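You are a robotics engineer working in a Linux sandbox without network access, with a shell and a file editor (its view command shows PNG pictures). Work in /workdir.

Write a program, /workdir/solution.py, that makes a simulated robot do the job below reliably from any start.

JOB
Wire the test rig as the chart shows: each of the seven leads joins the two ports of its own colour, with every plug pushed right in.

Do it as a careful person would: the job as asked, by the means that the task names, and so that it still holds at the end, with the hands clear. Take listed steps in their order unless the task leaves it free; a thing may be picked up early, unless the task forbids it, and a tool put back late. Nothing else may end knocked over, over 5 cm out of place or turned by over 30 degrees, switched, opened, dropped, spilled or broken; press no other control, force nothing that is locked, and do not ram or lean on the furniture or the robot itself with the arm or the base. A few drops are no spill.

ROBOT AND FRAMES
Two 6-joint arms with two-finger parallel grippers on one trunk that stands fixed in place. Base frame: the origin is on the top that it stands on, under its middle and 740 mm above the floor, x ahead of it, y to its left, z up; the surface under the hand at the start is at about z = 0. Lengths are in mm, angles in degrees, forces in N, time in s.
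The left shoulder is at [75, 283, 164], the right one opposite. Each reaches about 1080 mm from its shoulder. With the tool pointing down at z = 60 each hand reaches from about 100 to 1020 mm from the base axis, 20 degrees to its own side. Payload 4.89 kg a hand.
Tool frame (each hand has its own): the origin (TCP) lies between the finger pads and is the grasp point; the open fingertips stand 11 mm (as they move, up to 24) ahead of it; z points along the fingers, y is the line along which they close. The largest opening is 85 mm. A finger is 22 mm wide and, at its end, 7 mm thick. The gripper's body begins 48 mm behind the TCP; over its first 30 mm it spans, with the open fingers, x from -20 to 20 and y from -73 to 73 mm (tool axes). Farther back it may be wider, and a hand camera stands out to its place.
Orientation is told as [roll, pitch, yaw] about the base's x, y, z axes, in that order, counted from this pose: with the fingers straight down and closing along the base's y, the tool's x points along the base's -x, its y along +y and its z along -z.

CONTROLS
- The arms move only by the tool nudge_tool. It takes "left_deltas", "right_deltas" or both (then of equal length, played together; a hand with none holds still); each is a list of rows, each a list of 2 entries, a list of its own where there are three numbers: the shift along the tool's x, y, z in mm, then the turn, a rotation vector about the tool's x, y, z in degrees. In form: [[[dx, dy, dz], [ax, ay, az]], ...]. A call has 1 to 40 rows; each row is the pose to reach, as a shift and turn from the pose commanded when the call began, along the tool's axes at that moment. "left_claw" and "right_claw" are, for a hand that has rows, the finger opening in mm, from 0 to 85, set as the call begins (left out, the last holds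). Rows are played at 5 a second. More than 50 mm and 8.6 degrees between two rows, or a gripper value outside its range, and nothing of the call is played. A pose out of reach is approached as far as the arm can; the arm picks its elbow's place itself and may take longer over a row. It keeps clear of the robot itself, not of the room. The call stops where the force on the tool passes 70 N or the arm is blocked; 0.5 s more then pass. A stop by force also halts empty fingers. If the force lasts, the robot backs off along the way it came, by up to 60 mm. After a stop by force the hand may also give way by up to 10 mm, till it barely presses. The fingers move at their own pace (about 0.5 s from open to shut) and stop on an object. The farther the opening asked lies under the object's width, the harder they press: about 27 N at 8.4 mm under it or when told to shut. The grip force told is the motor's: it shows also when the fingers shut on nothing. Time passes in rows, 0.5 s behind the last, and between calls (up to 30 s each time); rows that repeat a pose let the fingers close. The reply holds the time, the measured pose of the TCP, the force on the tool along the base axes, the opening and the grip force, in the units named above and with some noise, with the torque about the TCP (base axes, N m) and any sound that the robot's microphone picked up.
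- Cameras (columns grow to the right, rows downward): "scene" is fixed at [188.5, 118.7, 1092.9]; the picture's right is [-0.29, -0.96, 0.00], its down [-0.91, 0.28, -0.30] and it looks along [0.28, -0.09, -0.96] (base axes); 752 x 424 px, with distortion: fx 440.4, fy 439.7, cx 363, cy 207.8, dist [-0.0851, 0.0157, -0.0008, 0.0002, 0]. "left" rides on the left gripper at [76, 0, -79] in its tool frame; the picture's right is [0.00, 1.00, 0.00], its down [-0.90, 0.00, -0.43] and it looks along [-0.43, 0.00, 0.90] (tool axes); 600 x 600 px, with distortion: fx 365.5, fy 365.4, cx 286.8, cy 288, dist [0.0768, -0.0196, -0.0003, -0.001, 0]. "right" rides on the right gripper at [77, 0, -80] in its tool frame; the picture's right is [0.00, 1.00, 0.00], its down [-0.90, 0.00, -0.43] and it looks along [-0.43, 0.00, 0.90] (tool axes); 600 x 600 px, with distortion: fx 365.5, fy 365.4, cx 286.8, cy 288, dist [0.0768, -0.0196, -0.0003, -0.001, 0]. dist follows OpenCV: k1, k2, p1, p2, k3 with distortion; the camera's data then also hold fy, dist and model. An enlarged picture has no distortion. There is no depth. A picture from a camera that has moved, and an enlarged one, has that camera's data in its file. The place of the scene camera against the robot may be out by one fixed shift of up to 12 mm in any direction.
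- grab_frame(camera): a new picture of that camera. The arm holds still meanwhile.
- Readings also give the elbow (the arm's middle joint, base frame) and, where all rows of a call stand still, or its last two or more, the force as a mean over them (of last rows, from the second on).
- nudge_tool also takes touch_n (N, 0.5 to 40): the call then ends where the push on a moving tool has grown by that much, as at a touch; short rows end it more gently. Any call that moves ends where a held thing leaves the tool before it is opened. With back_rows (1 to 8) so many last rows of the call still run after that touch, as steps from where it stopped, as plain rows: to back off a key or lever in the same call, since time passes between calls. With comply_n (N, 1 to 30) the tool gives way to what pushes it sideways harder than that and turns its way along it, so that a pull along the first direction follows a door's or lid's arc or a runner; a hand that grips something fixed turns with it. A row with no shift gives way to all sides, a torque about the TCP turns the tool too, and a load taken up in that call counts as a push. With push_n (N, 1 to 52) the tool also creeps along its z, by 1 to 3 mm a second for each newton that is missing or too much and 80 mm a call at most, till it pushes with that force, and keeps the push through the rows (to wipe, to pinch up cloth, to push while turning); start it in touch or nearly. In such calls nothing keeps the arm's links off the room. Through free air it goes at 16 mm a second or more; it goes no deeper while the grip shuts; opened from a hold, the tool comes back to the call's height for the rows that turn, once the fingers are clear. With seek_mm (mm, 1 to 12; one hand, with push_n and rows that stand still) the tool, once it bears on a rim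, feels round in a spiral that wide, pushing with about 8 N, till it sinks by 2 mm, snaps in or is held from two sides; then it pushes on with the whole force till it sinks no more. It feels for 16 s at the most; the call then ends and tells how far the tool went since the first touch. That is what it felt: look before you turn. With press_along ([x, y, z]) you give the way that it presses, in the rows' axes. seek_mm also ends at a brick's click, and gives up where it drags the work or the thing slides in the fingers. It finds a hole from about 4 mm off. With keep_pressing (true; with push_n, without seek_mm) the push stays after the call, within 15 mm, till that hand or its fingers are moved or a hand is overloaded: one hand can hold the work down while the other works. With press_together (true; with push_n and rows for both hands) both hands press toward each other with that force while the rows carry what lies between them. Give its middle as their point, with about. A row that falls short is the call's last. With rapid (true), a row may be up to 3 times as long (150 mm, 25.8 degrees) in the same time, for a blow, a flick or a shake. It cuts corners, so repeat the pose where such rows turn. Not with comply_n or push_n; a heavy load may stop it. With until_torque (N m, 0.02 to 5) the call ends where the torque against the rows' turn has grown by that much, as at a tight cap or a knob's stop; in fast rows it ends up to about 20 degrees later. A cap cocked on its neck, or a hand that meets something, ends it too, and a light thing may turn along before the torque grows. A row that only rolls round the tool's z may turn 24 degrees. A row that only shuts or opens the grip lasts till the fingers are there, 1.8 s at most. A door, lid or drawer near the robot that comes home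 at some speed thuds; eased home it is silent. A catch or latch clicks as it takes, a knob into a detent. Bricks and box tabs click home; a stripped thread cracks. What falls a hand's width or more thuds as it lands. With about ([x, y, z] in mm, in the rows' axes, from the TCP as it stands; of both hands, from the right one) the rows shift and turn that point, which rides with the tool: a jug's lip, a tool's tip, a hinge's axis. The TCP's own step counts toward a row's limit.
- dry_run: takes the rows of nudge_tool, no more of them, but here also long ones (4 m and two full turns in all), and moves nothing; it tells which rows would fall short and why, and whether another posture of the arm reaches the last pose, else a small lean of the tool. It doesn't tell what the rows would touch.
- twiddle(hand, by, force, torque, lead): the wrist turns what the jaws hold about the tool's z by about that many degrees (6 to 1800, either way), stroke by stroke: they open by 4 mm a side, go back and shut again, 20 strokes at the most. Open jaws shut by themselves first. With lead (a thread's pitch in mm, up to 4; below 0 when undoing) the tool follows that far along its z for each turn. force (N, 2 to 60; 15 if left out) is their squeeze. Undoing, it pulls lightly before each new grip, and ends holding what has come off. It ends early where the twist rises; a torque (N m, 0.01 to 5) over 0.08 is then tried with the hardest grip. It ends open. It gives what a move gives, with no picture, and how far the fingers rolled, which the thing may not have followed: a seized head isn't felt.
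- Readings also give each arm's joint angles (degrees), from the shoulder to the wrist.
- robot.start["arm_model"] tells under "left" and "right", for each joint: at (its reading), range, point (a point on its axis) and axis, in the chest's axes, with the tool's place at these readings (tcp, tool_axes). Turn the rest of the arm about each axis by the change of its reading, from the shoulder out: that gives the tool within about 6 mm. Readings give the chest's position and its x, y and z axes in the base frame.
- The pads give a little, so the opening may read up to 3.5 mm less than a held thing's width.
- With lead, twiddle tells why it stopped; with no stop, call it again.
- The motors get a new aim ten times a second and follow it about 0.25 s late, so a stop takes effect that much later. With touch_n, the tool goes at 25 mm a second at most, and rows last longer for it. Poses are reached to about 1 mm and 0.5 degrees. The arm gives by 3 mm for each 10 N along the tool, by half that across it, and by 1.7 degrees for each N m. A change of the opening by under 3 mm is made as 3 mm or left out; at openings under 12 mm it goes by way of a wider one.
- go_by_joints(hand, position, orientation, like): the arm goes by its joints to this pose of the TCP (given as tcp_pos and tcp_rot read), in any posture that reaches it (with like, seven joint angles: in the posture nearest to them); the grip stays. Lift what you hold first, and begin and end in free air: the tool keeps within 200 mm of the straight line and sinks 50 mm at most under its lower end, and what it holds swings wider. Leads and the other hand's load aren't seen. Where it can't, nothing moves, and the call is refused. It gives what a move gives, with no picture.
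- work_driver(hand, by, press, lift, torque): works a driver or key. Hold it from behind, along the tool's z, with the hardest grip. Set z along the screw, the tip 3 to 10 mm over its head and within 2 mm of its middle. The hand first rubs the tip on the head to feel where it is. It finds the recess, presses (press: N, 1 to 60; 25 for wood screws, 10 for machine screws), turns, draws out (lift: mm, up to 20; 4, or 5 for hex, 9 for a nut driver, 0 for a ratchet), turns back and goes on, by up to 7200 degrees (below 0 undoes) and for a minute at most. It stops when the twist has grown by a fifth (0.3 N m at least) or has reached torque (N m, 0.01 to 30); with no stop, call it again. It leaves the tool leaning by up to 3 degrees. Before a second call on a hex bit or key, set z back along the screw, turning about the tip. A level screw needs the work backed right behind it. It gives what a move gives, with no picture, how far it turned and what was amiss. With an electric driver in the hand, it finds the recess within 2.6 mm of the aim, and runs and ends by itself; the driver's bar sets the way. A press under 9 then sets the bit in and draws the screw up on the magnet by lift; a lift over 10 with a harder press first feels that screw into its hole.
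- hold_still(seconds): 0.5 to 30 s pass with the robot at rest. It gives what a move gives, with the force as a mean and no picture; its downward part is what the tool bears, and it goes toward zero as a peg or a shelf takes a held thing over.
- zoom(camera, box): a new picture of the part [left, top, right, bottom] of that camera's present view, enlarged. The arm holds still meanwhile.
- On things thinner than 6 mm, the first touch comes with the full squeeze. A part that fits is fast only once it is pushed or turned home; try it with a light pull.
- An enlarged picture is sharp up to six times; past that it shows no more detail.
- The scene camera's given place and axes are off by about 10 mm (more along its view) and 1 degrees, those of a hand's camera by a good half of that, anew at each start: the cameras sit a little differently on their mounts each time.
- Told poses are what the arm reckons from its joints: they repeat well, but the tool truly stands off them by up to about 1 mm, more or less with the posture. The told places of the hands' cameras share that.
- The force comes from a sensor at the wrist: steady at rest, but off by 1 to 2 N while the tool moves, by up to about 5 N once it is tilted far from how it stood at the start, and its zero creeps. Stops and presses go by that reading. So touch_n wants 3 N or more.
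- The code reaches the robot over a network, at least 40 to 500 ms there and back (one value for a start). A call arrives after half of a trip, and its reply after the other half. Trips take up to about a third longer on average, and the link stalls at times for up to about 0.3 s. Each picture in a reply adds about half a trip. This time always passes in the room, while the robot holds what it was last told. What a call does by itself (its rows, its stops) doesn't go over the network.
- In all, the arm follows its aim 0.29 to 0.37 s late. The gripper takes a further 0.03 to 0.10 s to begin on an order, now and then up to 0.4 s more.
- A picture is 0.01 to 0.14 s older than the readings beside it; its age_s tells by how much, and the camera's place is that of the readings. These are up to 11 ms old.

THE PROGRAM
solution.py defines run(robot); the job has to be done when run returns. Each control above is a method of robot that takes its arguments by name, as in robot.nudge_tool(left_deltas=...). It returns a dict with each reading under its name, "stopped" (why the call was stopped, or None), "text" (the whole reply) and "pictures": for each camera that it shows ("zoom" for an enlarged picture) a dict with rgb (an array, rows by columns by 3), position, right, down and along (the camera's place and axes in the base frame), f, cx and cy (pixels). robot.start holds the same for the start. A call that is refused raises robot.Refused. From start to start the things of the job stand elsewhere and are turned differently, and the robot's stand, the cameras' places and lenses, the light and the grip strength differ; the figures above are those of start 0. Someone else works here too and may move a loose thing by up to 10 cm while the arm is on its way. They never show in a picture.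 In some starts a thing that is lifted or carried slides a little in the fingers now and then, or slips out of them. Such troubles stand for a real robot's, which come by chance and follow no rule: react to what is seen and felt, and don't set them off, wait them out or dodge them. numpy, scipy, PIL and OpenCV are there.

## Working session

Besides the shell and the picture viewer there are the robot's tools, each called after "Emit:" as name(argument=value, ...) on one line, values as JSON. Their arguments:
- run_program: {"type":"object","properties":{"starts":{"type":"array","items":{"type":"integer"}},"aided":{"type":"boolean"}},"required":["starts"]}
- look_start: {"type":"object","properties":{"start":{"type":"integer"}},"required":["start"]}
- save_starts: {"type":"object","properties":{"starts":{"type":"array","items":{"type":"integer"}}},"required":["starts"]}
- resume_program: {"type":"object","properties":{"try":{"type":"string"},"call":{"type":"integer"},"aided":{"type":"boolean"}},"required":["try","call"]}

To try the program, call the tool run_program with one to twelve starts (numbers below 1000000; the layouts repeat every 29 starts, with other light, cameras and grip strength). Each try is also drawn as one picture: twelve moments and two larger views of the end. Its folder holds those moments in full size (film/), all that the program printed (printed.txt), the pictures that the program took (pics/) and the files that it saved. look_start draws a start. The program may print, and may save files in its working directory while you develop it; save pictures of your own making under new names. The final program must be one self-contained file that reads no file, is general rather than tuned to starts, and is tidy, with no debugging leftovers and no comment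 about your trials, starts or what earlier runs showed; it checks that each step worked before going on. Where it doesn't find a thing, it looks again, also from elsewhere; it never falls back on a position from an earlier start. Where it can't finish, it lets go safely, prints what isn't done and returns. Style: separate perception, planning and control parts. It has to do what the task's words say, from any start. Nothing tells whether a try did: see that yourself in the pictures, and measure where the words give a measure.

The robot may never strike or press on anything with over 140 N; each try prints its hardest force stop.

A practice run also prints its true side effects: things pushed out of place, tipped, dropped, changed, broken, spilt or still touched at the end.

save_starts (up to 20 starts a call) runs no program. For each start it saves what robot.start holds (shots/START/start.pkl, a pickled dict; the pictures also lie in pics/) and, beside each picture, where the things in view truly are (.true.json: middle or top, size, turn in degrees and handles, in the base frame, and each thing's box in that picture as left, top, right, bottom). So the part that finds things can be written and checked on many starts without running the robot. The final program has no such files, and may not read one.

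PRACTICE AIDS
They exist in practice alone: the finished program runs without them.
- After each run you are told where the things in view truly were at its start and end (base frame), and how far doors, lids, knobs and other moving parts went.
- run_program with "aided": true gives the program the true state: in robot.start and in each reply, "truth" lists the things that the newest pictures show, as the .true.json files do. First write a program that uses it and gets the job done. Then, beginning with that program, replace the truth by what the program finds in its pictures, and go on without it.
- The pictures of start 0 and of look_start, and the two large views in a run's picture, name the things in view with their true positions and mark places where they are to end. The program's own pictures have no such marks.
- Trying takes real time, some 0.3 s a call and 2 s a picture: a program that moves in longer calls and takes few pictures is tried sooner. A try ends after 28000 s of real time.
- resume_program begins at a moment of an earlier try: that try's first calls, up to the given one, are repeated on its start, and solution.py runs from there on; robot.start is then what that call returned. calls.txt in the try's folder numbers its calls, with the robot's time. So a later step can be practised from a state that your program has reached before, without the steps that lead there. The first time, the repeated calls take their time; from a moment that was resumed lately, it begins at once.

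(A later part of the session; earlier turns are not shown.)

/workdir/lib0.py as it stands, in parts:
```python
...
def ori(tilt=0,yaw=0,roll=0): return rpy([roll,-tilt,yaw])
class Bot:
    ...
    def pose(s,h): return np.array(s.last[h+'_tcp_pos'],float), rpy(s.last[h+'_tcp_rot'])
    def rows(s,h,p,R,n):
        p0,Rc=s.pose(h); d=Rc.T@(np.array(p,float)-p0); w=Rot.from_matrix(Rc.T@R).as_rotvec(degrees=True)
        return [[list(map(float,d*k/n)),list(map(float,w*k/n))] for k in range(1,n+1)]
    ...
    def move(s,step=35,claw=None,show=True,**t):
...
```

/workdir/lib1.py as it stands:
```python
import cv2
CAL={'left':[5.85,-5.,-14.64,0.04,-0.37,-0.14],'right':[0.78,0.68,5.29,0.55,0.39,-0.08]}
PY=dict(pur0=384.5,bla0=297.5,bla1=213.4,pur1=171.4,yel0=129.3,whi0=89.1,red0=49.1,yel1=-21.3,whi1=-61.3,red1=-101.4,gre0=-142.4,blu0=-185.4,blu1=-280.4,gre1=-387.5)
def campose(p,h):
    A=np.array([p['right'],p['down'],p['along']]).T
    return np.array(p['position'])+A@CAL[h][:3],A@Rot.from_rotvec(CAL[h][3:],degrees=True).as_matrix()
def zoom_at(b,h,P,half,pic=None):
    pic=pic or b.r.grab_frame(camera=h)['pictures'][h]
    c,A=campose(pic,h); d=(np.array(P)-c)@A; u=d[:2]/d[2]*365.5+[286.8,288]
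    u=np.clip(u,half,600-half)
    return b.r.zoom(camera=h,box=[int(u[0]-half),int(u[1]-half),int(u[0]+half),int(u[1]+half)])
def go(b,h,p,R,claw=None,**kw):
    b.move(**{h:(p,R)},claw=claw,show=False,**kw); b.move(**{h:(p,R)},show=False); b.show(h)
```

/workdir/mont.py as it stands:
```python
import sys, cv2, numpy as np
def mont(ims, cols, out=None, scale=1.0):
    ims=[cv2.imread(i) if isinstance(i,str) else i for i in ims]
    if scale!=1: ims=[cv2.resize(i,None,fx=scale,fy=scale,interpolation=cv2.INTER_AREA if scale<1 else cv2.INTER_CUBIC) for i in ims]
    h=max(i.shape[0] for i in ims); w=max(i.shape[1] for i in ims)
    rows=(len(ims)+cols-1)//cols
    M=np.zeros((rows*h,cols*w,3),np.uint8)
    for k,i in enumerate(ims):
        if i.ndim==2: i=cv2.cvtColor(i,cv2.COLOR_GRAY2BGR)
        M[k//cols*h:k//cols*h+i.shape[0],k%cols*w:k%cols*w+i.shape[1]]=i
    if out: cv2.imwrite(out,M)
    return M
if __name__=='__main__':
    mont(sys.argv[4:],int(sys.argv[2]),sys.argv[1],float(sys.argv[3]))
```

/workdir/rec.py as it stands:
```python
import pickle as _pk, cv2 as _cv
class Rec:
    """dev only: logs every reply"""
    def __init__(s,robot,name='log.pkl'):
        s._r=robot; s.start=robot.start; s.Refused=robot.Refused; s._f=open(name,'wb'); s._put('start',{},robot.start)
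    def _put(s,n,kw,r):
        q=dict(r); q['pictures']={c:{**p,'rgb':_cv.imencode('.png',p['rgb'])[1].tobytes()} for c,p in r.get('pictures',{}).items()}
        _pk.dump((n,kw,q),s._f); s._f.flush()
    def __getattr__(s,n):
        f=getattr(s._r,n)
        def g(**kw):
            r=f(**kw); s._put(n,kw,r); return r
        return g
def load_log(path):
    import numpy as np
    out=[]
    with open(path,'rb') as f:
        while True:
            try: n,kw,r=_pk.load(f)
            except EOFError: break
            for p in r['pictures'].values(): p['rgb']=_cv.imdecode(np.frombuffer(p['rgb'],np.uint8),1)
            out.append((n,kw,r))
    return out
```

View /workdir/v/a.png

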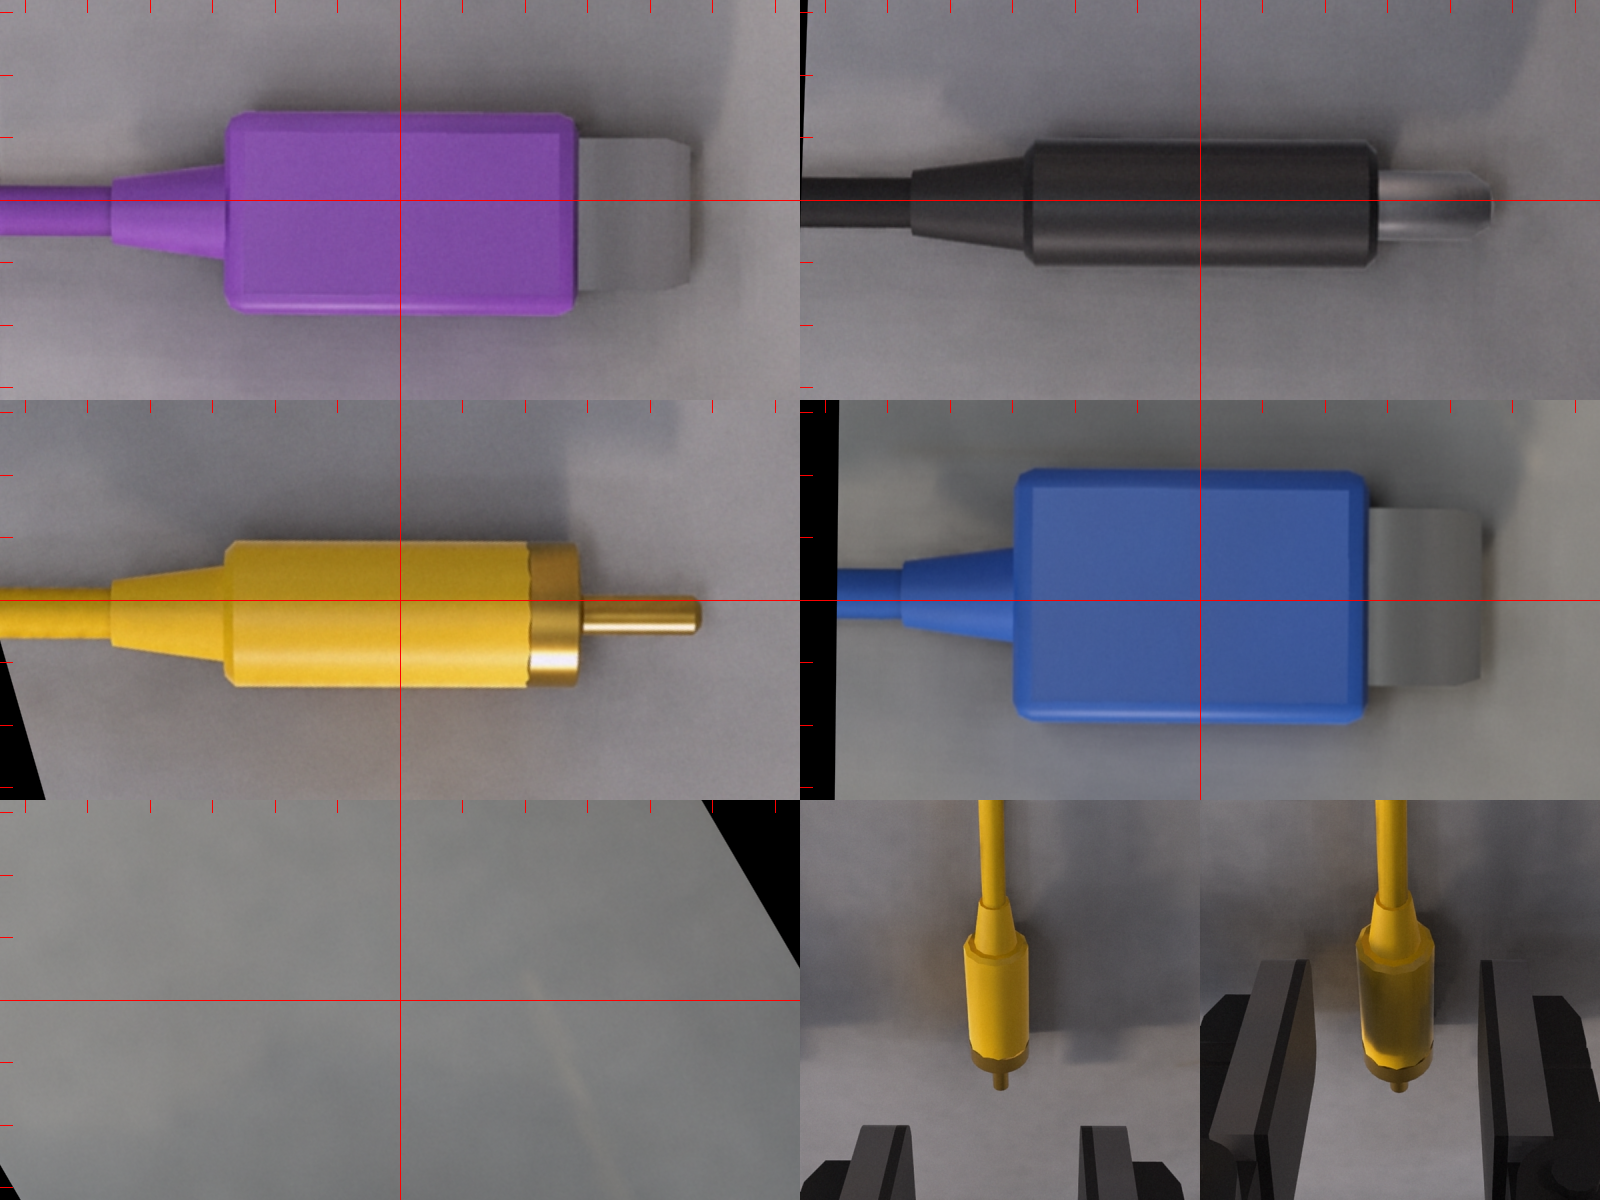

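```bash
cd /workdir; python3 -c "
from rec import *
L=load_log('runs/006_start0/log.pkl')
for i,(n,kw,r) in enumerate(L):
    if 37<=i<=41: print(i,n,len(kw.get('left_deltas',[])),list(r),r['text'],sep='\n')
"
```

```text
37
nudge_tool
2
['stopped', 'text', 'time_s', 'left_tcp_pos', 'left_tcp_rot', 'left_contact_force', 'left_moment', 'left_gripper_width', 'left_finger_force', 'left_joint angles', 'left_elbow', 'left hand out of reach, approached as far as the arm can', 'right_tcp_pos', 'right_tcp_rot', 'right_contact_force', 'right_moment', 'right_gripper_width', 'right_finger_force', 'right_joint angles', 'right_elbow', "left joints allow a turn about the tool's z of", 'chest position', 'chest axes', 'pictures']
time_s: 46.8
left_tcp_pos: [399.9, 334.7, 31.1]
left_tcp_rot: [0.3, -20.7, -0.2]
left_contact_force: [-0.4, 0.2, -0.6]
left_moment: [-0.02, -0.1, 0.0]
left_gripper_width: 25.2
left_finger_force: 0.0
left_joint angles: [-11.2, 0.0, 0.0, 159.2, 179.6, 86.3, -10.7]
left_elbow: [61.1, 413.0, 588.9]
left hand out of reach, approached as far as the arm can: row 2 (row 2: the arm would meet the robot's body; short by 4.0 mm and 4.0 degrees)
right_tcp_pos: [380.3, -299.8, 199.2]
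right_tcp_rot: [-0.2, 0.0, 0.0]
right_contact_force: [0.5, 0.2, 0.2]
right_moment: [-0.04, 0.07, 0.0]
right_gripper_width: 85.2
right_finger_force: 0.0
right_joint angles: [-2.3, -22.0, 0.0, 129.3, 107.3, 90.2, -2.3]
right_elbow: [-99.2, -407.1, 558.0]
left joints allow a turn about the tool's z of: [160.0, -180.0]
chest position: [-0.2, -0.1, 163.9]
chest axes: [[1.0, 0.0, 0.0], [0.0, 1.0, 0.0], [0.0, 0.0, 1.0]]
38
nudge_tool
1
['stopped', 'text', 'time_s', 'left_tcp_pos', 'left_tcp_rot', 'left_contact_force', 'left_moment', 'left_gripper_width', 'left_finger_force', 'left_joint angles', 'left_elbow', 'left hand out of reach, approached as far as the arm can', 'right_tcp_pos', 'right_tcp_rot', 'right_contact_force', 'right_moment', 'right_gripper_width', 'right_finger_force', 'right_joint angles', 'right_elbow', "left joints allow a turn about the tool's z of", 'chest position', 'chest axes', 'pictures']
time_s: 47.8
left_tcp_pos: [399.9, 334.7, 31.1]
left_tcp_rot: [0.3, -20.7, -0.2]
left_contact_force: [-0.5, 0.1, -0.5]
left_moment: [-0.02, -0.12, 0.0]
left_gripper_width: 25.2
left_finger_force: 0.1
left_joint angles: [-11.2, 0.0, 0.0, 159.2, 179.6, 86.3, -10.7]
left_elbow: [61.1, 413.0, 588.9]
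left hand out of reach, approached as far as the arm can: row 1 (row 1: the arm would meet the robot's body; short by 5.0 mm and 4.0 degrees)
right_tcp_pos: [380.3, -299.8, 199.1]
right_tcp_rot: [-0.3, 0.0, 0.0]
right_contact_force: [0.5, 0.2, 0.2]
right_moment: [-0.04, 0.08, 0.0]
right_gripper_width: 85.2
right_finger_force: 0.1
right_joint angles: [-2.3, -22.0, 0.0, 129.3, 107.3, 90.2, -2.3]
right_elbow: [-99.2, -407.1, 558.0]
left joints allow a turn about the tool's z of: [160.0, -180.0]
chest position: [-0.2, -0.1, 163.9]
chest axes: [[1.0, 0.0, 0.0], [0.0, 1.0, 0.0], [0.0, 0.0, 1.0]]
39
nudge_tool
9
['stopped', 'text', 'time_s', 'left_tcp_pos', 'left_tcp_rot', 'left_contact_force', 'left_moment', 'left_gripper_width', 'left_finger_force', 'left_joint angles', 'left_elbow', 'left hand out of reach, approached as far as the arm can', 'right_tcp_pos', 'right_tcp_rot', 'right_contact_force', 'right_moment', 'right_gripper_width', 'right_finger_force', 'right_joint angles', 'right_elbow', "left joints allow a turn about the tool's z of", 'chest position', 'chest axes', 'pictures']
time_s: 49.0
left_tcp_pos: [399.9, 334.7, 31.1]
left_tcp_rot: [0.3, -20.7, -0.2]
left_contact_force: [-0.6, 0.0, -0.6]
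left_moment: [0.01, -0.13, 0.0]
left_gripper_width: 25.2
left_finger_force: 0.1
left_joint angles: [-11.2, 0.0, 0.0, 159.2, 179.6, 86.3, -10.7]
left_elbow: [61.1, 413.0, 588.9]
left hand out of reach, approached as far as the arm can: row 2 (row 2: the arm would meet the robot's body; short by 4.0 mm and 1.0 degrees)
right_tcp_pos: [380.3, -299.8, 199.1]
right_tcp_rot: [-0.3, 0.0, 0.0]
right_contact_force: [0.6, 0.3, 0.2]
right_moment: [-0.05, 0.08, 0.0]
right_gripper_width: 85.2
right_finger_force: 0.0
right_joint angles: [-2.3, -22.0, 0.0, 129.3, 107.3, 90.2, -2.3]
right_elbow: [-99.2, -407.1, 558.0]
left joints allow a turn about the tool's z of: [160.0, -180.0]
chest position: [-0.2, -0.1, 163.9]
chest axes: [[1.0, 0.0, 0.0], [0.0, 1.0, 0.0], [0.0, 0.0, 1.0]]
40
hold_still
0
['stopped', 'text', 'time_s', 'left_tcp_pos', 'left_tcp_rot', 'left_contact_force', 'left_mean force', 'left_moment', 'left_gripper_width', 'left_finger_force', 'left_joint angles', 'left_elbow', 'right_tcp_pos', 'right_tcp_rot', 'right_contact_force', 'right_mean force', 'right_moment', 'right_gripper_width', 'right_finger_force', 'right_joint angles', 'right_elbow', 'chest position', 'chest axes', 'pictures']
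time_s: 50.3
left_tcp_pos: [399.9, 334.7, 31.1]
left_tcp_rot: [0.3, -20.7, -0.2]
left_contact_force: [-0.4, 0.2, -0.6]
left_mean force: [-0.49, 0.07, -0.56]
left_moment: [-0.03, -0.11, 0.0]
left_gripper_width: 25.2
left_finger_force: 0.1
left_joint angles: [-11.2, 0.0, 0.0, 159.2, 179.6, 86.3, -10.7]
left_elbow: [61.1, 413.0, 588.9]
right_tcp_pos: [380.3, -299.8, 199.1]
right_tcp_rot: [-0.2, 0.0, 0.0]
right_contact_force: [0.3, 0.5, 0.3]
right_mean force: [0.51, 0.17, 0.21]
right_moment: [-0.08, 0.05, 0.0]
right_gripper_width: 85.2
right_finger_force: 0.1
right_joint angles: [-2.3, -22.0, 0.0, 129.3, 107.3, 90.2, -2.3]
right_elbow: [-99.2, -407.1, 558.0]
chest position: [-0.2, -0.1, 163.9]
chest axes: [[1.0, 0.0, 0.0], [0.0, 1.0, 0.0], [0.0, 0.0, 1.0]]
41
nudge_tool
2
['stopped', 'text', 'time_s', 'left_tcp_pos', 'left_tcp_rot', 'left_contact_force', 'left_moment', 'left_gripper_width', 'left_finger_force', 'left_joint angles', 'left_elbow', 'right_tcp_pos', 'right_tcp_rot', 'right_contact_force', 'right_moment', 'right_gripper_width', 'right_finger_force', 'right_joint angles', 'right_elbow', "left joints allow a turn about the tool's z of", 'chest position', 'chest axes', 'pictures']
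time_s: 51.5
left_tcp_pos: [400.1, 335.8, 80.6]
left_tcp_rot: [0.0, -15.4, 0.3]
left_contact_force: [-0.4, 0.3, -0.1]
left_moment: [-0.04, -0.08, -0.01]
left_gripper_width: 25.2
left_finger_force: 0.0
left_joint angles: [-10.6, -14.7, 0.0, 151.8, 152.3, 87.2, -9.9]
left_elbow: [-44.2, 393.1, 575.0]
right_tcp_pos: [380.3, -299.7, 199.1]
right_tcp_rot: [-0.3, 0.0, 0.0]
right_contact_force: [0.5, 0.2, 0.2]
right_moment: [-0.03, 0.07, 0.0]
right_gripper_width: 85.2
right_finger_force: 0.0
right_joint angles: [-2.3, -22.0, 0.0, 129.3, 107.3, 90.3, -2.3]
right_elbow: [-99.2, -407.1, 558.0]
left joints allow a turn about the tool's z of: [160.0, -180.0]
chest position: [-0.2, -0.1, 163.9]
chest axes: [[1.0, 0.0001, 0.0], [-0.0001, 1.0, 0.0], [0.0, 0.0, 1.0]]
```

```bash
cd /workdir; cat lib0.py rec.py lib1.py > solution.py; cat >> solution.py <<'E'
def look_at(target,cam,up_hint):
    al=np.array(target,float)-cam; al/=np.linalg.norm(al)
    right=np.cross([0,0,1.],al); right/=np.linalg.norm(right); down=np.cross(al,right)
    A=np.array([right,down,al]).T; Am=np.array([[0,1,0],[-.9028,0,-.4301],[-.4301,0,.9028]]).T
    R=A@Am.T; return np.array(cam)-R@[77,0,-80],R
def run(robot):
    robot=Rec(robot)
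    b=Bot(robot); h='left'
    p,R=b.pose(h); R=ori(15,-16)
    ax=np.array([np.cos(np.radians(-16)),np.sin(np.radians(-16)),0]); n=np.array([-ax[1],ax[0],0])
    c=np.array([397,160,5.75])+ax*0.2-n*1.1
    tip=c+ax*24
    p=c-ax*9; p[2]=26.5
    go(b,h,p,R)
    b.move(left=(p,R),claw=0); 
    p1,R1=b.pose(h); tip_t=R1.T@(tip-p1); print('tip in tool',tip_t)
    zoom_at(b,h,tip-ax*15,70)
    go(b,h,p+[0,0,40],R)
    p2,R2=b.pose(h); zoom_at(b,h,p2+R2@tip_t-ax*15,70)
    R=ori(15,0); hole=np.array([510.65,129.3,41.3])
    go(b,h,hole-[10,0,0]-R@tip_t,R)
    zoom_at(b,h,hole-[20,0,0],70)
    b.move(right=([400,-150,200],ori(0,0)))
    b.move(right=look_at([490,129,42],np.array([470,-120,130.]),0))
    zoom_at(b,'right',[490,129,42],60)
    robot.grab_frame(camera='scene')
    go(b,h,hole-[2,0,0]-R@tip_t,R)
    zoom_at(b,h,hole-[20,0,0],70)
    zoom_at(b,'right',[490,129,42],60)
    for d in (1,3,5,7,9,11,13,15,17):
        b.move(left=(hole+[d,0,0]-R@tip_t,R)); print([k for k in b.last if 'sound' in k], b.last.get('sound'))
        if abs(b.last['left_contact_force'][0])>35: break
    zoom_at(b,h,hole-[20,0,0],70)
    zoom_at(b,'right',[490,129,42],60)
E
```

```text
(no output)
```

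Emit:
resume_program(try="006_start0", call=51)

```text
start 0: the program ran to its end; ended at 92 s after 37 calls; force stops 0; side effects: tr yellow lead a is still touched; picture: runs/007_start0/film.png
truly, at the start (base frame, mm): purple rig lead middle [346.0, 410.0, 2.0]; purple rig plug middle [463.0, 443.0, 5.0], turned -90.0 degrees; purple rig plug middle [462.0, 377.0, 5.0], turned -90.0 degrees; black rig lead middle [342.0, 260.0, 3.0]; black rig plug middle [458.0, 296.0, 5.0], turned -88.0 degrees; black rig plug middle [460.0, 230.0, 5.0], turned -88.0 degrees; yellow rig lead middle [275.0, 161.0, 3.0]; yellow rig plug middle [397.0, 160.0, 6.0], turned -106.0 degrees; yellow rig plug middle [378.0, 96.0, 6.0], turned -106.0 degrees; white rig lead middle [336.0, 21.0, 3.0]; white rig plug middle [458.0, 26.0, 6.0], turned -103.0 degrees; white rig plug middle [442.0, -39.0, 6.0], turned -103.0 degrees; red rig lead middle [229.0, -114.0, 3.0]; red rig plug middle [339.0, -61.0, 6.0], turned -80.0 degrees; red rig plug middle [350.0, -126.0, 6.0], turned -80.0 degrees; blue rig lead middle [262.0, -222.0, 4.0]
truly, at the end (base frame, mm): purple rig lead middle [346.0, 410.0, 2.0]; purple rig plug middle [463.0, 443.0, 5.0], turned -90.0 degrees; purple rig plug middle [462.0, 377.0, 5.0], turned -90.0 degrees; black rig lead middle [342.0, 260.0, 3.0]; black rig plug middle [458.0, 296.0, 5.0], turned -88.0 degrees; black rig plug middle [460.0, 230.0, 5.0], turned -88.0 degrees; yellow rig lead middle [358.0, 157.0, 13.0]; yellow rig plug middle [496.0, 130.0, 42.0], turned -90.0 degrees; yellow rig plug middle [399.0, 58.0, 6.0], turned -126.0 degrees; white rig lead middle [336.0, 21.0, 3.0]; white rig plug middle [458.0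, 26.0, 6.0], turned -103.0 degrees; white rig plug middle [442.0, -39.0, 6.0], turned -103.0 degrees; red rig lead middle [229.0, -114.0, 3.0]; red rig plug middle [339.0, -61.0, 6.0], turned -80.0 degrees; red rig plug middle [350.0, -126.0, 6.0], turned -80.0 degrees; blue rig lead middle [262.0, -222.0, 4.0]
63.0 left [388.2, 162.0, 26.8] [0.1, -15.0, -16.4] F [-0.6, 0.3, -0.1] M [-0.03, -0.1, 0.0] w 25.2 0.0 None [] 
64.7 left [388.6, 160.8, 26.8] [0.1, -15.1, -15.9] F [-0.3, -0.4, 2.2] M [-0.05, -0.15, -0.01] w 11.2 26.8 None [] 1.6s
tip in tool [-25.89022197   0.33938312  28.78914728]
67.6 left [389.0, 161.7, 65.9] [-0.4, -15.0, -16.2] F [-0.4, 0.3, -0.3] M [-0.05, -0.07, -0.02] w 11.2 26.8 None [] 
70.7 left [468.0, 128.8, 62.3] [0.1, -15.0, 0.0] F [-0.7, 0.1, -0.1] M [-0.02, -0.11, 0.0] w 11.2 26.8 None [] 
73.4 right [400.0, -149.0, 199.8] [-0.2, 0.0, 0.0] F [0.2, -0.5, 0.2] M [0.08, 0.06, 0.0] w 85.2 0.1 None [] 2.8s
77.1 right [479.0, -10.0, 129.6] [0.3, -45.3, 85.4] F [-2.3, -0.7, -0.8] M [0.07, -0.2, -0.25] w 85.2 0.0 None [] 4.0s
80.2 left [476.1, 129.0, 62.2] [0.1, -15.0, 0.0] F [-0.7, 0.3, -0.1] M [-0.02, -0.11, -0.01] w 11.2 26.9 None [] 
82.7 left [479.0, 129.6, 62.2] [0.1, -14.9, 0.0] F [-2.6, 1.5, 0.4] M [0.03, -0.09, 0.05] w 11.2 26.9 None [] 2.0s
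[] None
83.8 left [480.1, 129.4, 62.2] [-0.4, -15.1, 0.3] F [-4.3, 3.1, 0.1] M [0.03, -0.06, 0.09] w 11.2 27.0 None [] 1.7s
[] None
84.8 left [481.8, 129.4, 62.3] [0.4, -14.8, -0.2] F [-7.1, 4.3, -0.1] M [0.09, 0.07, 0.12] w 11.2 27.0 None [] 2.1s
[] None
85.8 left [483.9, 129.3, 62.5] [0.1, -14.4, 0.2] F [-13.2, 6.6, 0.5] M [0.1, 0.13, 0.18] w 11.2 26.9 None [] 2.0s
[] None
86.8 left [487.2, 129.6, 62.2] [0.1, -15.2, 0.0] F [-12.7, 8.1, 2.0] M [0.1, 0.05, 0.16] w 11.2 26.7 None [] 2.1s
[] None
87.9 left [487.4, 129.6, 62.4] [0.1, -14.8, 0.0] F [-18.3, 10.5, 1.7] M [0.16, 0.23, 0.22] w 11.2 27.1 None [] 1.6s
[] None
88.9 left [488.8, 129.3, 62.4] [0.2, -14.1, -0.1] F [-27.7, 14.1, 4.0] M [0.2, 0.42, 0.27] w 11.2 27.0 None [] 1.7s
[] None
89.9 left [492.8, 129.7, 62.0] [0.2, -15.3, -0.1] F [-27.1, 14.5, 3.6] M [0.23, 0.49, 0.23] w 11.2 27.0 None [] 2.1s
[] None
91.0 left [493.1, 129.7, 62.2] [0.2, -14.7, -0.2] F [-35.7, 16.4, 4.3] M [0.26, 0.54, 0.29] w 11.2 26.8 None [] 1.6s
[] None
```

```bash
cd /workdir; python3 mont.py v/a.png 4 0.8 $(ls runs/007_start0/pics/*zoom.png | tail -8) $(ls runs/007_start0/pics/*scene.png | tail -1) runs/007_start0/film/11*; ls runs/007_start0/pics/*zoom.png
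```

```text
runs/007_start0/pics/068_zoom.png
runs/007_start0/pics/072_zoom.png
runs/007_start0/pics/077_zoom.png
runs/007_start0/pics/082_zoom.png
runs/007_start0/pics/087_zoom.png
runs/007_start0/pics/089_zoom.png
runs/007_start0/pics/102_zoom.png
runs/007_start0/pics/104_zoom.png
```

View /workdir/v/a.png

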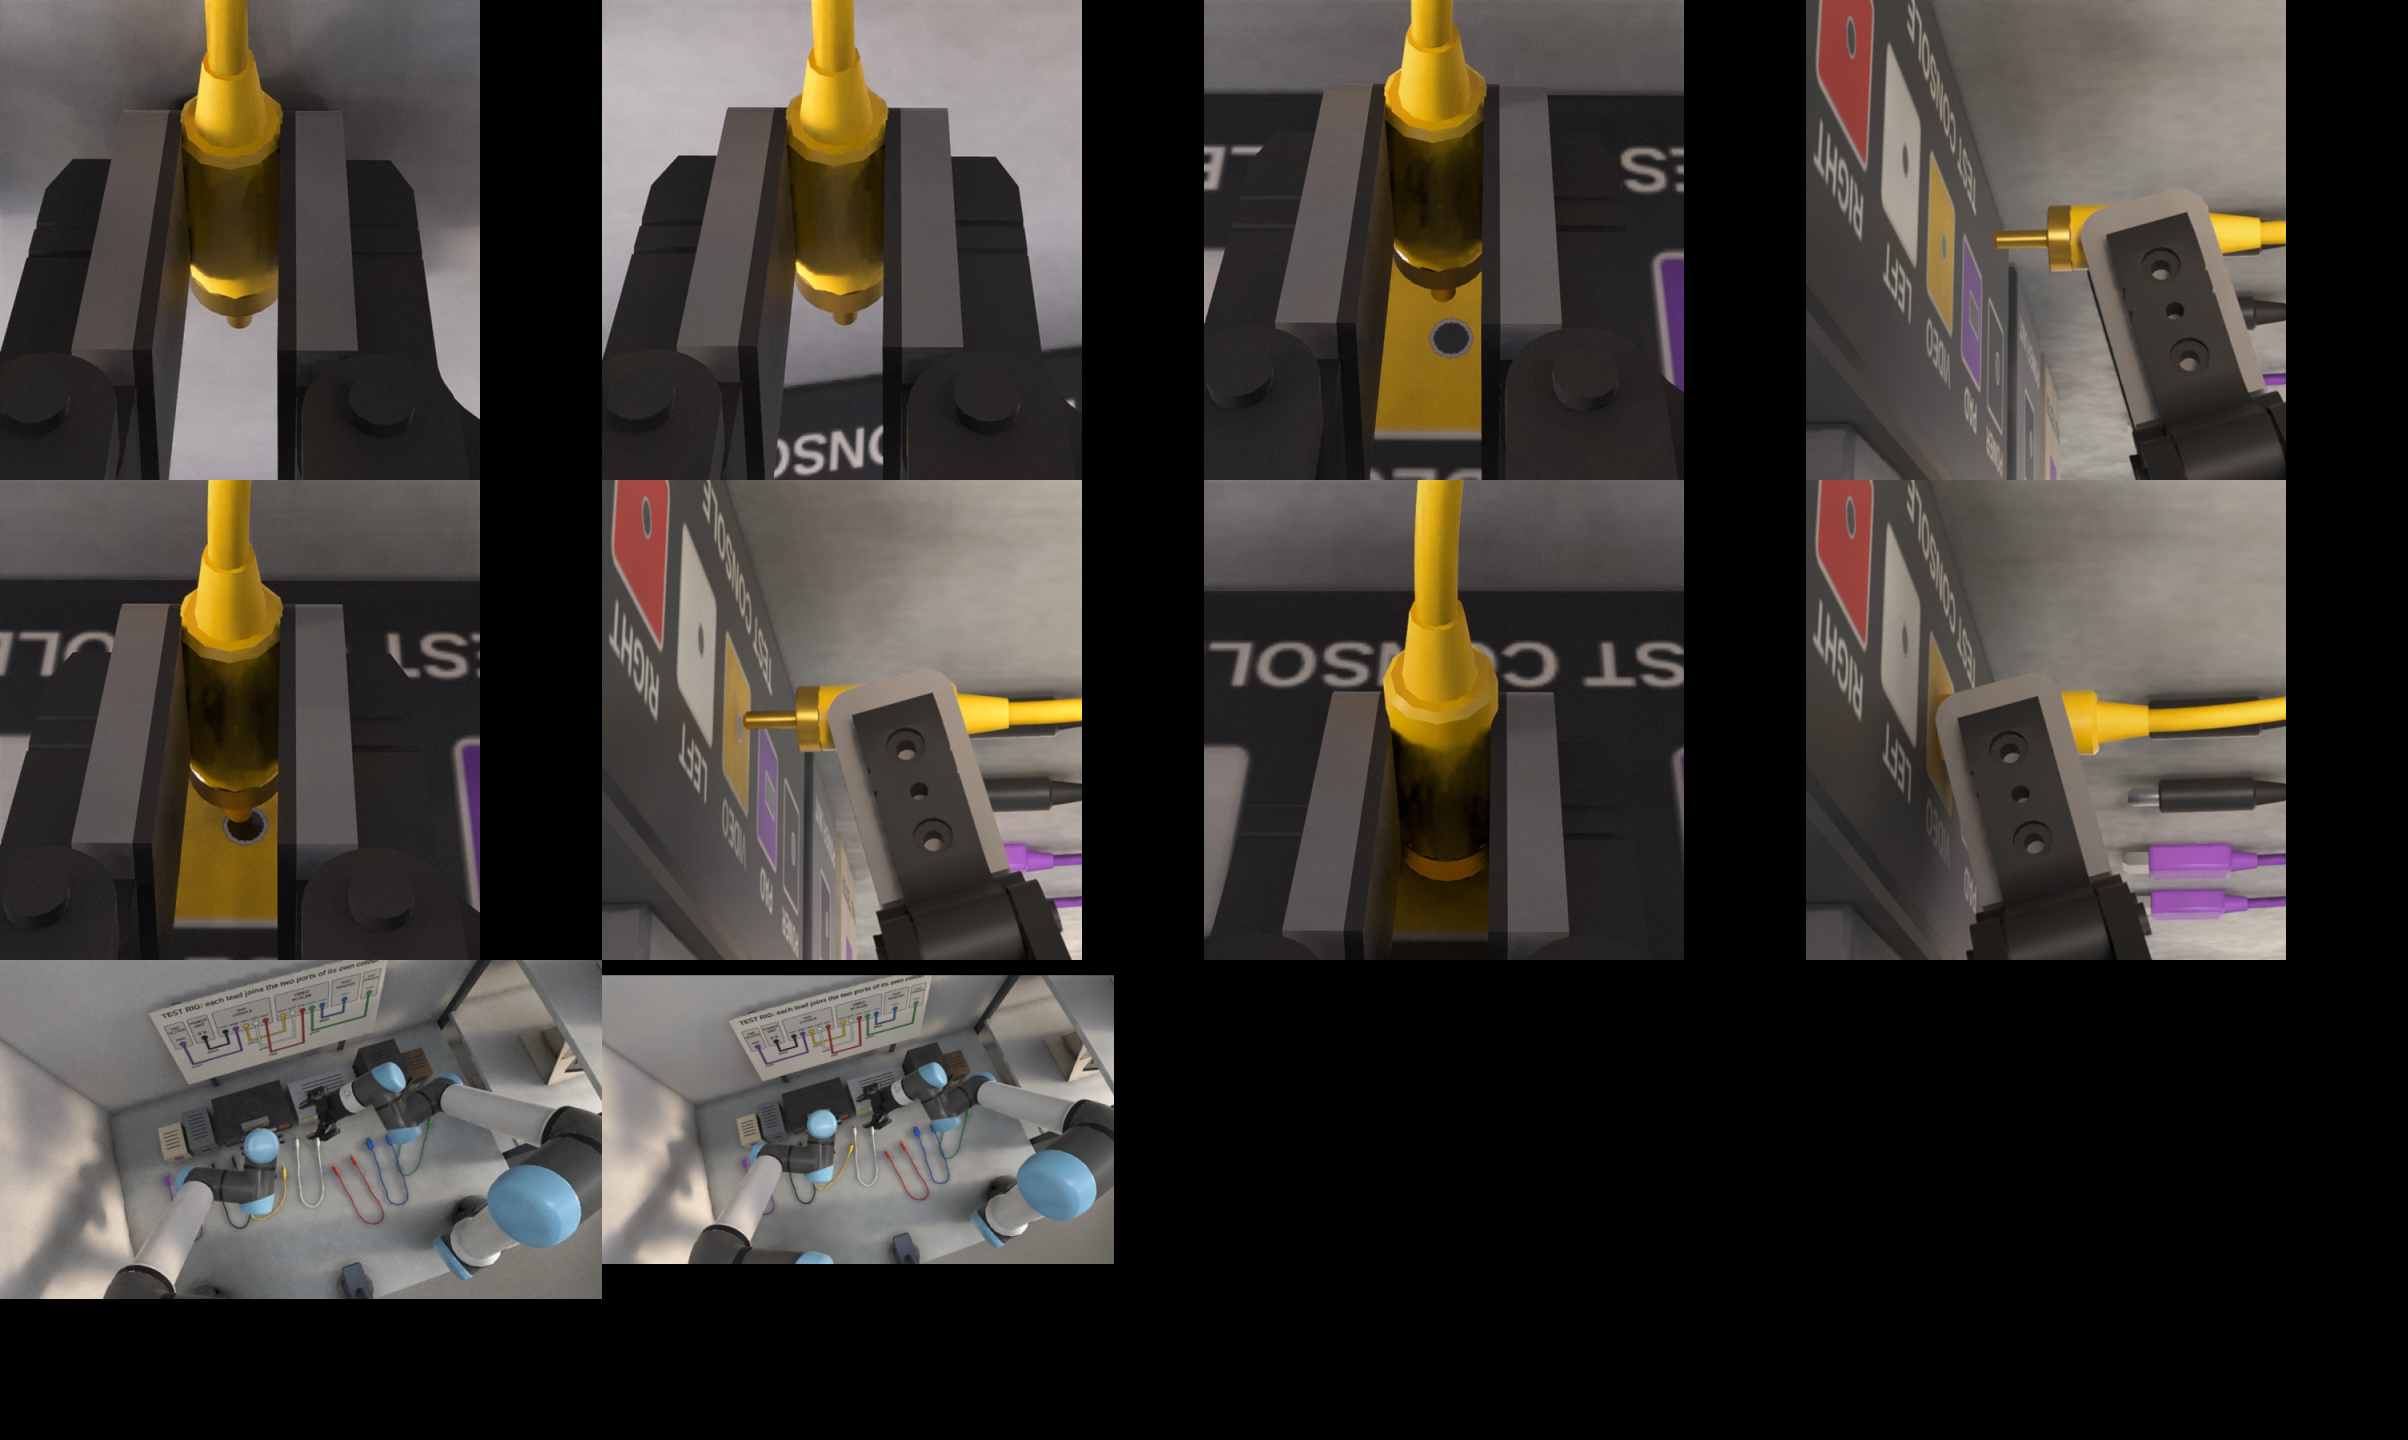

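```bash
cd /workdir; python3 -c "
from rec import *
L=load_log('runs/007_start0/log.pkl')
K=set()
for i,(n,kw,r) in enumerate(L): K|=set(r)
print(K)
"
cat lib0.py rec.py lib1.py > solution.py; cat >> solution.py <<'E'
def run(robot):
    robot=Rec(robot)
    b=Bot(robot); h='left'
    b.move(left=([440,200,120],ori(15)),right=([440,-250,120],ori(15)),claw=20)
    np.set_printoptions(precision=2,suppress=True)
    def step(d,rep=1):
        p,R=b.pose(h); dd=ori(15).T@np.array(d,float)
        b.last=robot.nudge_tool(left_deltas=[[list(dd),[0,0,0]]]*rep,right_deltas=[[list(dd),[0,0,0]]]*rep)
        L=b.last
        print(d,L['left_tcp_pos'],L['left_tcp_rot'],L['right_tcp_pos'],L['right_tcp_rot'])
    step([0,0,0]);step([0,0,0],5)
    for d in [[0,.3,0]]*6+[[0,-.3,0]]*6+[[0,0,.3]]*5+[[0,0,-.3]]*5+[[1,0,0]]*6+[[-10,0,0],[10,0,0],[-10,0,0],[10,0,0]]: step(d)
    for d in [[-10,0,0],[10,0,0],[0,10,0],[0,-10,0]]: step(d,4)
    def dry(h,p,R):
        p0,Rc=b.pose(h); rows=[]
        for q in (np.array([p[0],p[1],p[2]+90.]),np.array(p,float)):
            rows.append([list(map(float,Rc.T@(q-p0))),list(map(float,Rot.from_matrix(Rc.T@R).as_rotvec(degrees=True)))])
        return robot.dry_run(**{h+'_deltas':rows})
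    for p in ([450,300,26],[300,350,26],[300,-50,26]):
        t=time.time(); r=dry('left',p,ori(15)); print(time.time()-t,r)
E
```

```text
{'right_tcp_rot', 'time_s', 'right_tcp_pos', '4.30 times; it has an f, cx and cy of its own', 'left_contact_force', 'stopped in row 5 (left hand)', 'right_elbow', 'right_finger_force', 'stopped', 'text', 'left_elbow', "right joints allow a turn about the tool's z of", 'chest position', 'taken', 'left_gripper_width', 'left_finger_force', 'left_joint angles', 'heard', 'right_moment', 'right_gripper_width', 'left_tcp_pos', "left joints allow a turn about the tool's z of", 'pictures', 'left_tcp_rot', '5.01 times; it has an f, cx and cy of its own', 'arm_model', 'chest axes', 'right_contact_force', 'left_moment', 'right_joint angles'}
```

Emit:
run_program(starts=[0])

```text
start 0: the program ran to its end; ended at 46 s after 42 calls; force stops 0; side effects: none; picture: runs/008_start0/film.png
truly, at the start (base frame, mm): purple rig lead middle [346.0, 410.0, 2.0]; purple rig plug middle [463.0, 443.0, 5.0], turned -90.0 degrees; purple rig plug middle [462.0, 377.0, 5.0], turned -90.0 degrees; black rig lead middle [342.0, 260.0, 3.0]; black rig plug middle [458.0, 296.0, 5.0], turned -88.0 degrees; black rig plug middle [460.0, 230.0, 5.0], turned -88.0 degrees; yellow rig lead middle [275.0, 161.0, 3.0]; yellow rig plug middle [397.0, 160.0, 6.0], turned -106.0 degrees; yellow rig plug middle [378.0, 96.0, 6.0], turned -106.0 degrees; white rig lead middle [336.0, 21.0, 3.0]; white rig plug middle [458.0, 26.0, 6.0], turned -103.0 degrees; white rig plug middle [442.0, -39.0, 6.0], turned -103.0 degrees; red rig lead middle [229.0, -114.0, 3.0]; red rig plug middle [339.0, -61.0, 6.0], turned -80.0 degrees;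 red rig plug middle [350.0, -126.0, 6.0], turned -80.0 degrees; blue rig lead middle [262.0, -222.0, 4.0]
truly, at the end (base frame, mm): purple rig lead middle [346.0, 410.0, 2.0]; purple rig plug middle [463.0, 443.0, 5.0], turned -90.0 degrees; purple rig plug middle [462.0, 377.0, 5.0], turned -90.0 degrees; black rig lead middle [342.0, 260.0, 3.0]; black rig plug middle [458.0, 296.0, 5.0], turned -88.0 degrees; black rig plug middle [460.0, 230.0, 5.0], turned -88.0 degrees; yellow rig lead middle [275.0, 161.0, 3.0]; yellow rig plug middle [397.0, 160.0, 6.0], turned -106.0 degrees; yellow rig plug middle [378.0, 96.0, 6.0], turned -106.0 degrees; white rig lead middle [336.0, 21.0, 3.0]; white rig plug middle [458.0, 26.0, 6.0], turned -103.0 degrees; white rig plug middle [442.0, -39.0, 6.0], turned -103.0 degrees; red rig lead middle [229.0, -114.0, 3.0]; red rig plug middle [339.0, -61.0, 6.0], turned -80.0 degrees; red rig plug middle [350.0, -126.0, 6.0], turned -80.0 degrees; blue rig lead middle [262.0, -222.0, 4.0]
9] [0.0, -15.0, 0.1]
[0, 0, 0.3] [439.2, 199.9, 121.4] [0.1, -15.1, 0.1] [439.8, -249.8, 120.9] [0.0, -15.0, 0.1]
[0, 0, -0.3] [439.2, 199.9, 121.4] [0.1, -15.1, 0.1] [439.8, -249.8, 120.9] [0.0, -15.0, 0.1]
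[0, 0, -0.3] [439.2, 199.9, 121.4] [0.1, -15.1, 0.1] [439.8, -249.8, 120.9] [0.0, -15.0, 0.1]
[0, 0, -0.3] [439.3, 200.0, 120.4] [0.1, -15.1, 0.1] [439.8, -249.8, 120.9] [0.0, -15.0, 0.1]
[0, 0, -0.3] [439.3, 200.0, 120.4] [0.1, -15.1, 0.1] [439.6, -249.9, 120.1] [0.0, -15.0, 0.1]
[0, 0, -0.3] [439.4, 200.0, 120.4] [0.1, -15.1, 0.1] [439.6, -249.9, 120.2] [0.0, -15.0, 0.1]
[1, 0, 0] [440.5, 200.7, 120.3] [0.1, -15.1, 0.1] [440.4, -250.1, 120.1] [0.0, -15.0, 0.1]
[1, 0, 0] [441.6, 200.2, 120.4] [0.1, -15.1, 0.1] [441.7, -249.2, 120.0] [0.0, -15.0, 0.1]
[1, 0, 0] [442.6, 199.9, 120.3] [0.1, -15.1, 0.1] [442.7, -249.8, 119.9] [0.0, -15.0, 0.1]
[1, 0, 0] [443.4, 199.6, 120.1] [0.1, -15.1, 0.1] [443.7, -250.1, 119.9] [0.0, -15.0, 0.1]
[1, 0, 0] [444.6, 200.4, 120.0] [0.1, -15.1, 0.1] [444.9, -249.6, 120.0] [0.0, -15.0, 0.1]
[1, 0, 0] [445.6, 200.2, 120.0] [0.1, -15.1, 0.1] [446.1, -249.9, 119.8] [0.0, -15.0, 0.1]
[-10, 0, 0] [436.4, 200.2, 119.8] [0.1, -15.1, 0.1] [436.7, -249.7, 119.6] [0.0, -15.1, 0.1]
[10, 0, 0] [445.7, 199.9, 119.9] [0.1, -15.0, 0.1] [446.0, -249.7, 119.7] [0.0, -15.0, 0.1]
[-10, 0, 0] [435.6, 200.3, 119.9] [0.1, -15.2, 0.1] [435.9, -249.6, 119.6] [0.0, -15.0, 0.1]
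[10, 0, 0] [445.4, 200.5, 119.8] [0.1, -15.0, 0.1] [446.2, -249.8, 119.5] [0.0, -15.0, 0.1]
[-10, 0, 0] [436.3, 200.0, 119.7] [0.1, -15.1, 0.1] [436.0, -250.2, 119.6] [0.0, -15.0, 0.1]
[10, 0, 0] [445.6, 200.2, 119.7] [0.1, -15.1, 0.1] [446.1, -249.8, 119.3] [0.0, -15.0, 0.1]
[0, 10, 0] [446.1, 210.4, 119.5] [0.1, -15.1, 0.1] [446.4, -239.8, 119.7] [0.0, -15.0, 0.1]
[0, -10, 0] [446.1, 199.9, 119.2] [0.1, -15.1, 0.1] [446.2, -249.7, 119.5] [0.0, -15.0, 0.1]
0.17085528373718262 {'stopped': None, 'text': 'every row is in reach', 'every row is in reach': '', 'pictures': {}}
0.19536828994750977 {'stopped': None, 'text': "left hand would fall short: row 1, 2 (row 1: the arm would meet the robot's body; short by 4.0 mm and 0.0 degrees; another posture of the arm reaches the last pose)", 'left hand would fall short': "row 1, 2 (row 1: the arm would meet the robot's body; short by 4.0 mm and 0.0 degrees; another posture of the arm reaches the last pose)", 'pictures': {}}
0.175018310546875 {'stopped': None, 'text': 'every row is in reach', 'every row is in reach': '', 'pictures': {}}
```

```bash
cd /workdir; head -22 runs/008_start0/printed.txt; python3 -c "
from rec import *
L=load_log('runs/007_start0/log.pkl')
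for i,(n,kw,r) in enumerate(L):
    if 'heard' in r: print(i,r['time_s'],r['heard'],r['left_tcp_pos'],r['left_contact_force'])
"
```

```text
2.7 left [439.3, 199.9, 120.3] [0.2, -15.2, 0.1] F [-0.2, 0.1, 0.1] M [-0.01, -0.05, 0.0] w 20.1 0.0 None [] 1.7s
2.7 right [439.6, -250.3, 120.1] [0.0, -15.1, 0.1] F [0.8, -1.3, -0.5] M [0.18, 0.14, 0.05] w 20.1 0.0 None [] 1.7s
[0, 0, 0] [439.5, 200.1, 120.5] [0.1, -15.1, 0.1] [439.4, -250.0, 120.2] [0.0, -15.0, 0.1]
[0, 0, 0] [439.4, 200.1, 120.4] [0.1, -15.1, 0.1] [439.4, -250.0, 120.2] [0.0, -15.0, 0.1]
[0, 0.3, 0] [439.4, 200.1, 120.4] [0.1, -15.1, 0.1] [439.4, -250.0, 120.2] [0.0, -15.0, 0.1]
[0, 0.3, 0] [439.8, 201.0, 119.6] [0.1, -15.1, 0.1] [439.8, -248.9, 120.4] [0.0, -15.0, 0.1]
[0, 0.3, 0] [439.7, 201.0, 119.6] [0.1, -15.1, 0.1] [439.8, -248.9, 120.4] [0.0, -15.0, 0.1]
[0, 0.3, 0] [439.7, 201.0, 119.6] [0.1, -15.1, 0.1] [439.8, -248.9, 120.4] [0.0, -15.0, 0.1]
[0, 0.3, 0] [440.0, 201.9, 119.5] [0.1, -15.1, 0.1] [439.8, -248.9, 120.4] [0.0, -15.0, 0.1]
[0, 0.3, 0] [439.9, 201.8, 119.5] [0.1, -15.1, 0.1] [440.3, -248.1, 120.1] [0.0, -15.0, 0.1]
[0, -0.3, 0] [439.9, 201.8, 119.5] [0.1, -15.1, 0.1] [440.2, -248.1, 120.1] [0.0, -15.0, 0.1]
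[0, -0.3, 0] [439.9, 201.8, 119.5] [0.1, -15.1, 0.1] [440.0, -249.0, 120.0] [0.0, -15.0, 0.1]
[0, -0.3, 0] [439.5, 200.9, 119.5] [0.1, -15.1, 0.1] [440.0, -249.0, 120.0] [0.0, -15.0, 0.1]
[0, -0.3, 0] [439.5, 201.0, 119.5] [0.1, -15.1, 0.1] [440.0, -249.0, 120.0] [0.0, -15.0, 0.1]
[0, -0.3, 0] [439.6, 201.0, 119.5] [0.1, -15.1, 0.1] [440.0, -249.0, 120.0] [0.0, -15.0, 0.1]
[0, -0.3, 0] [439.3, 200.1, 120.5] [0.1, -15.1, 0.1] [439.6, -249.8, 120.0] [0.0, -15.0, 0.1]
[0, 0, 0.3] [439.3, 200.1, 120.4] [0.1, -15.1, 0.1] [439.6, -249.8, 120.0] [0.0, -15.0, 0.1]
[0, 0, 0.3] [439.3, 200.1, 120.5] [0.1, -15.1, 0.1] [439.6, -249.8, 120.0] [0.0, -15.0, 0.1]
[0, 0, 0.3] [439.4, 200.1, 120.5] [0.1, -15.1, 0.1] [439.8, -249.8, 120.9] [0.0, -15.0, 0.1]
[0, 0, 0.3] [439.2, 199.9, 121.5] [0.1, -15.1, 0.1] [439.8, -249.8, 120.9] [0.0, -15.0, 0.1]
[0, 0, 0.3] [439.2, 199.9, 121.4] [0.1, -15.1, 0.1] [439.8, -249.8, 120.9] [0.0, -15.0, 0.1]
[0, 0, -0.3] [439.2, 199.9, 121.4] [0.1, -15.1, 0.1] [439.8, -249.8, 120.9] [0.0, -15.0, 0.1]
29 86.8 snap [487.2, 129.6, 62.2] [-12.7, 8.1, 2.0]
```

```bash
cd /workdir; cat lib0.py rec.py lib1.py > solution.py; cat >> solution.py <<'E'
import re
def run(robot):
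    b=Bot(robot)
    b.move(left=([480,300,200],ori(0)),right=([480,-420,200],ori(0)),claw=20)
    def dry(h,poses):
        p0,Rc=b.pose(h); rows=[]
        for q,R in poses:
            rows.append([list(map(float,Rc.T@(np.array(q)-p0))),list(map(float,Rot.from_matrix(Rc.T@R).as_rotvec(degrees=True)))])
        return robot.dry_run(**{h+'_deltas':rows})['text']
    xs=list(range(560,170,-10))
    for z in (26,100,200):
      for tilt in (15,10,5,0,-10):
        for yaw in ((-45,0,45) if z==26 else (0,)):
            out=[]
            for y in (540,480,420,360,300,240,180,120,0,-120):
                t=dry('left',[([x,y,z],ori(tilt,yaw)) for x in xs])
                m=re.search(r'row (\d+)',t)
                out.append(('%d%s'%(xs[int(m.group(1))-1],'b' if 'body' in t else '?')) if m else '-')
            print(z,tilt,yaw,*['%5s'%o for o in out])
    for x in (300,400,480):
        ys=list(range(0,-600,-20))
        b.move(right=([300,-600,300],ori(0)))
        for tilt in (15,0): print(x,tilt,dry('left',[([x,y,26],ori(tilt,0)) for y in ys]))
    yw=list(range(0,200,10))
    for s in (1,-1): print(dry('left',[([420,200,60],ori(10,s*y)) for y in yw]))
E
```

```text
(no output)
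```

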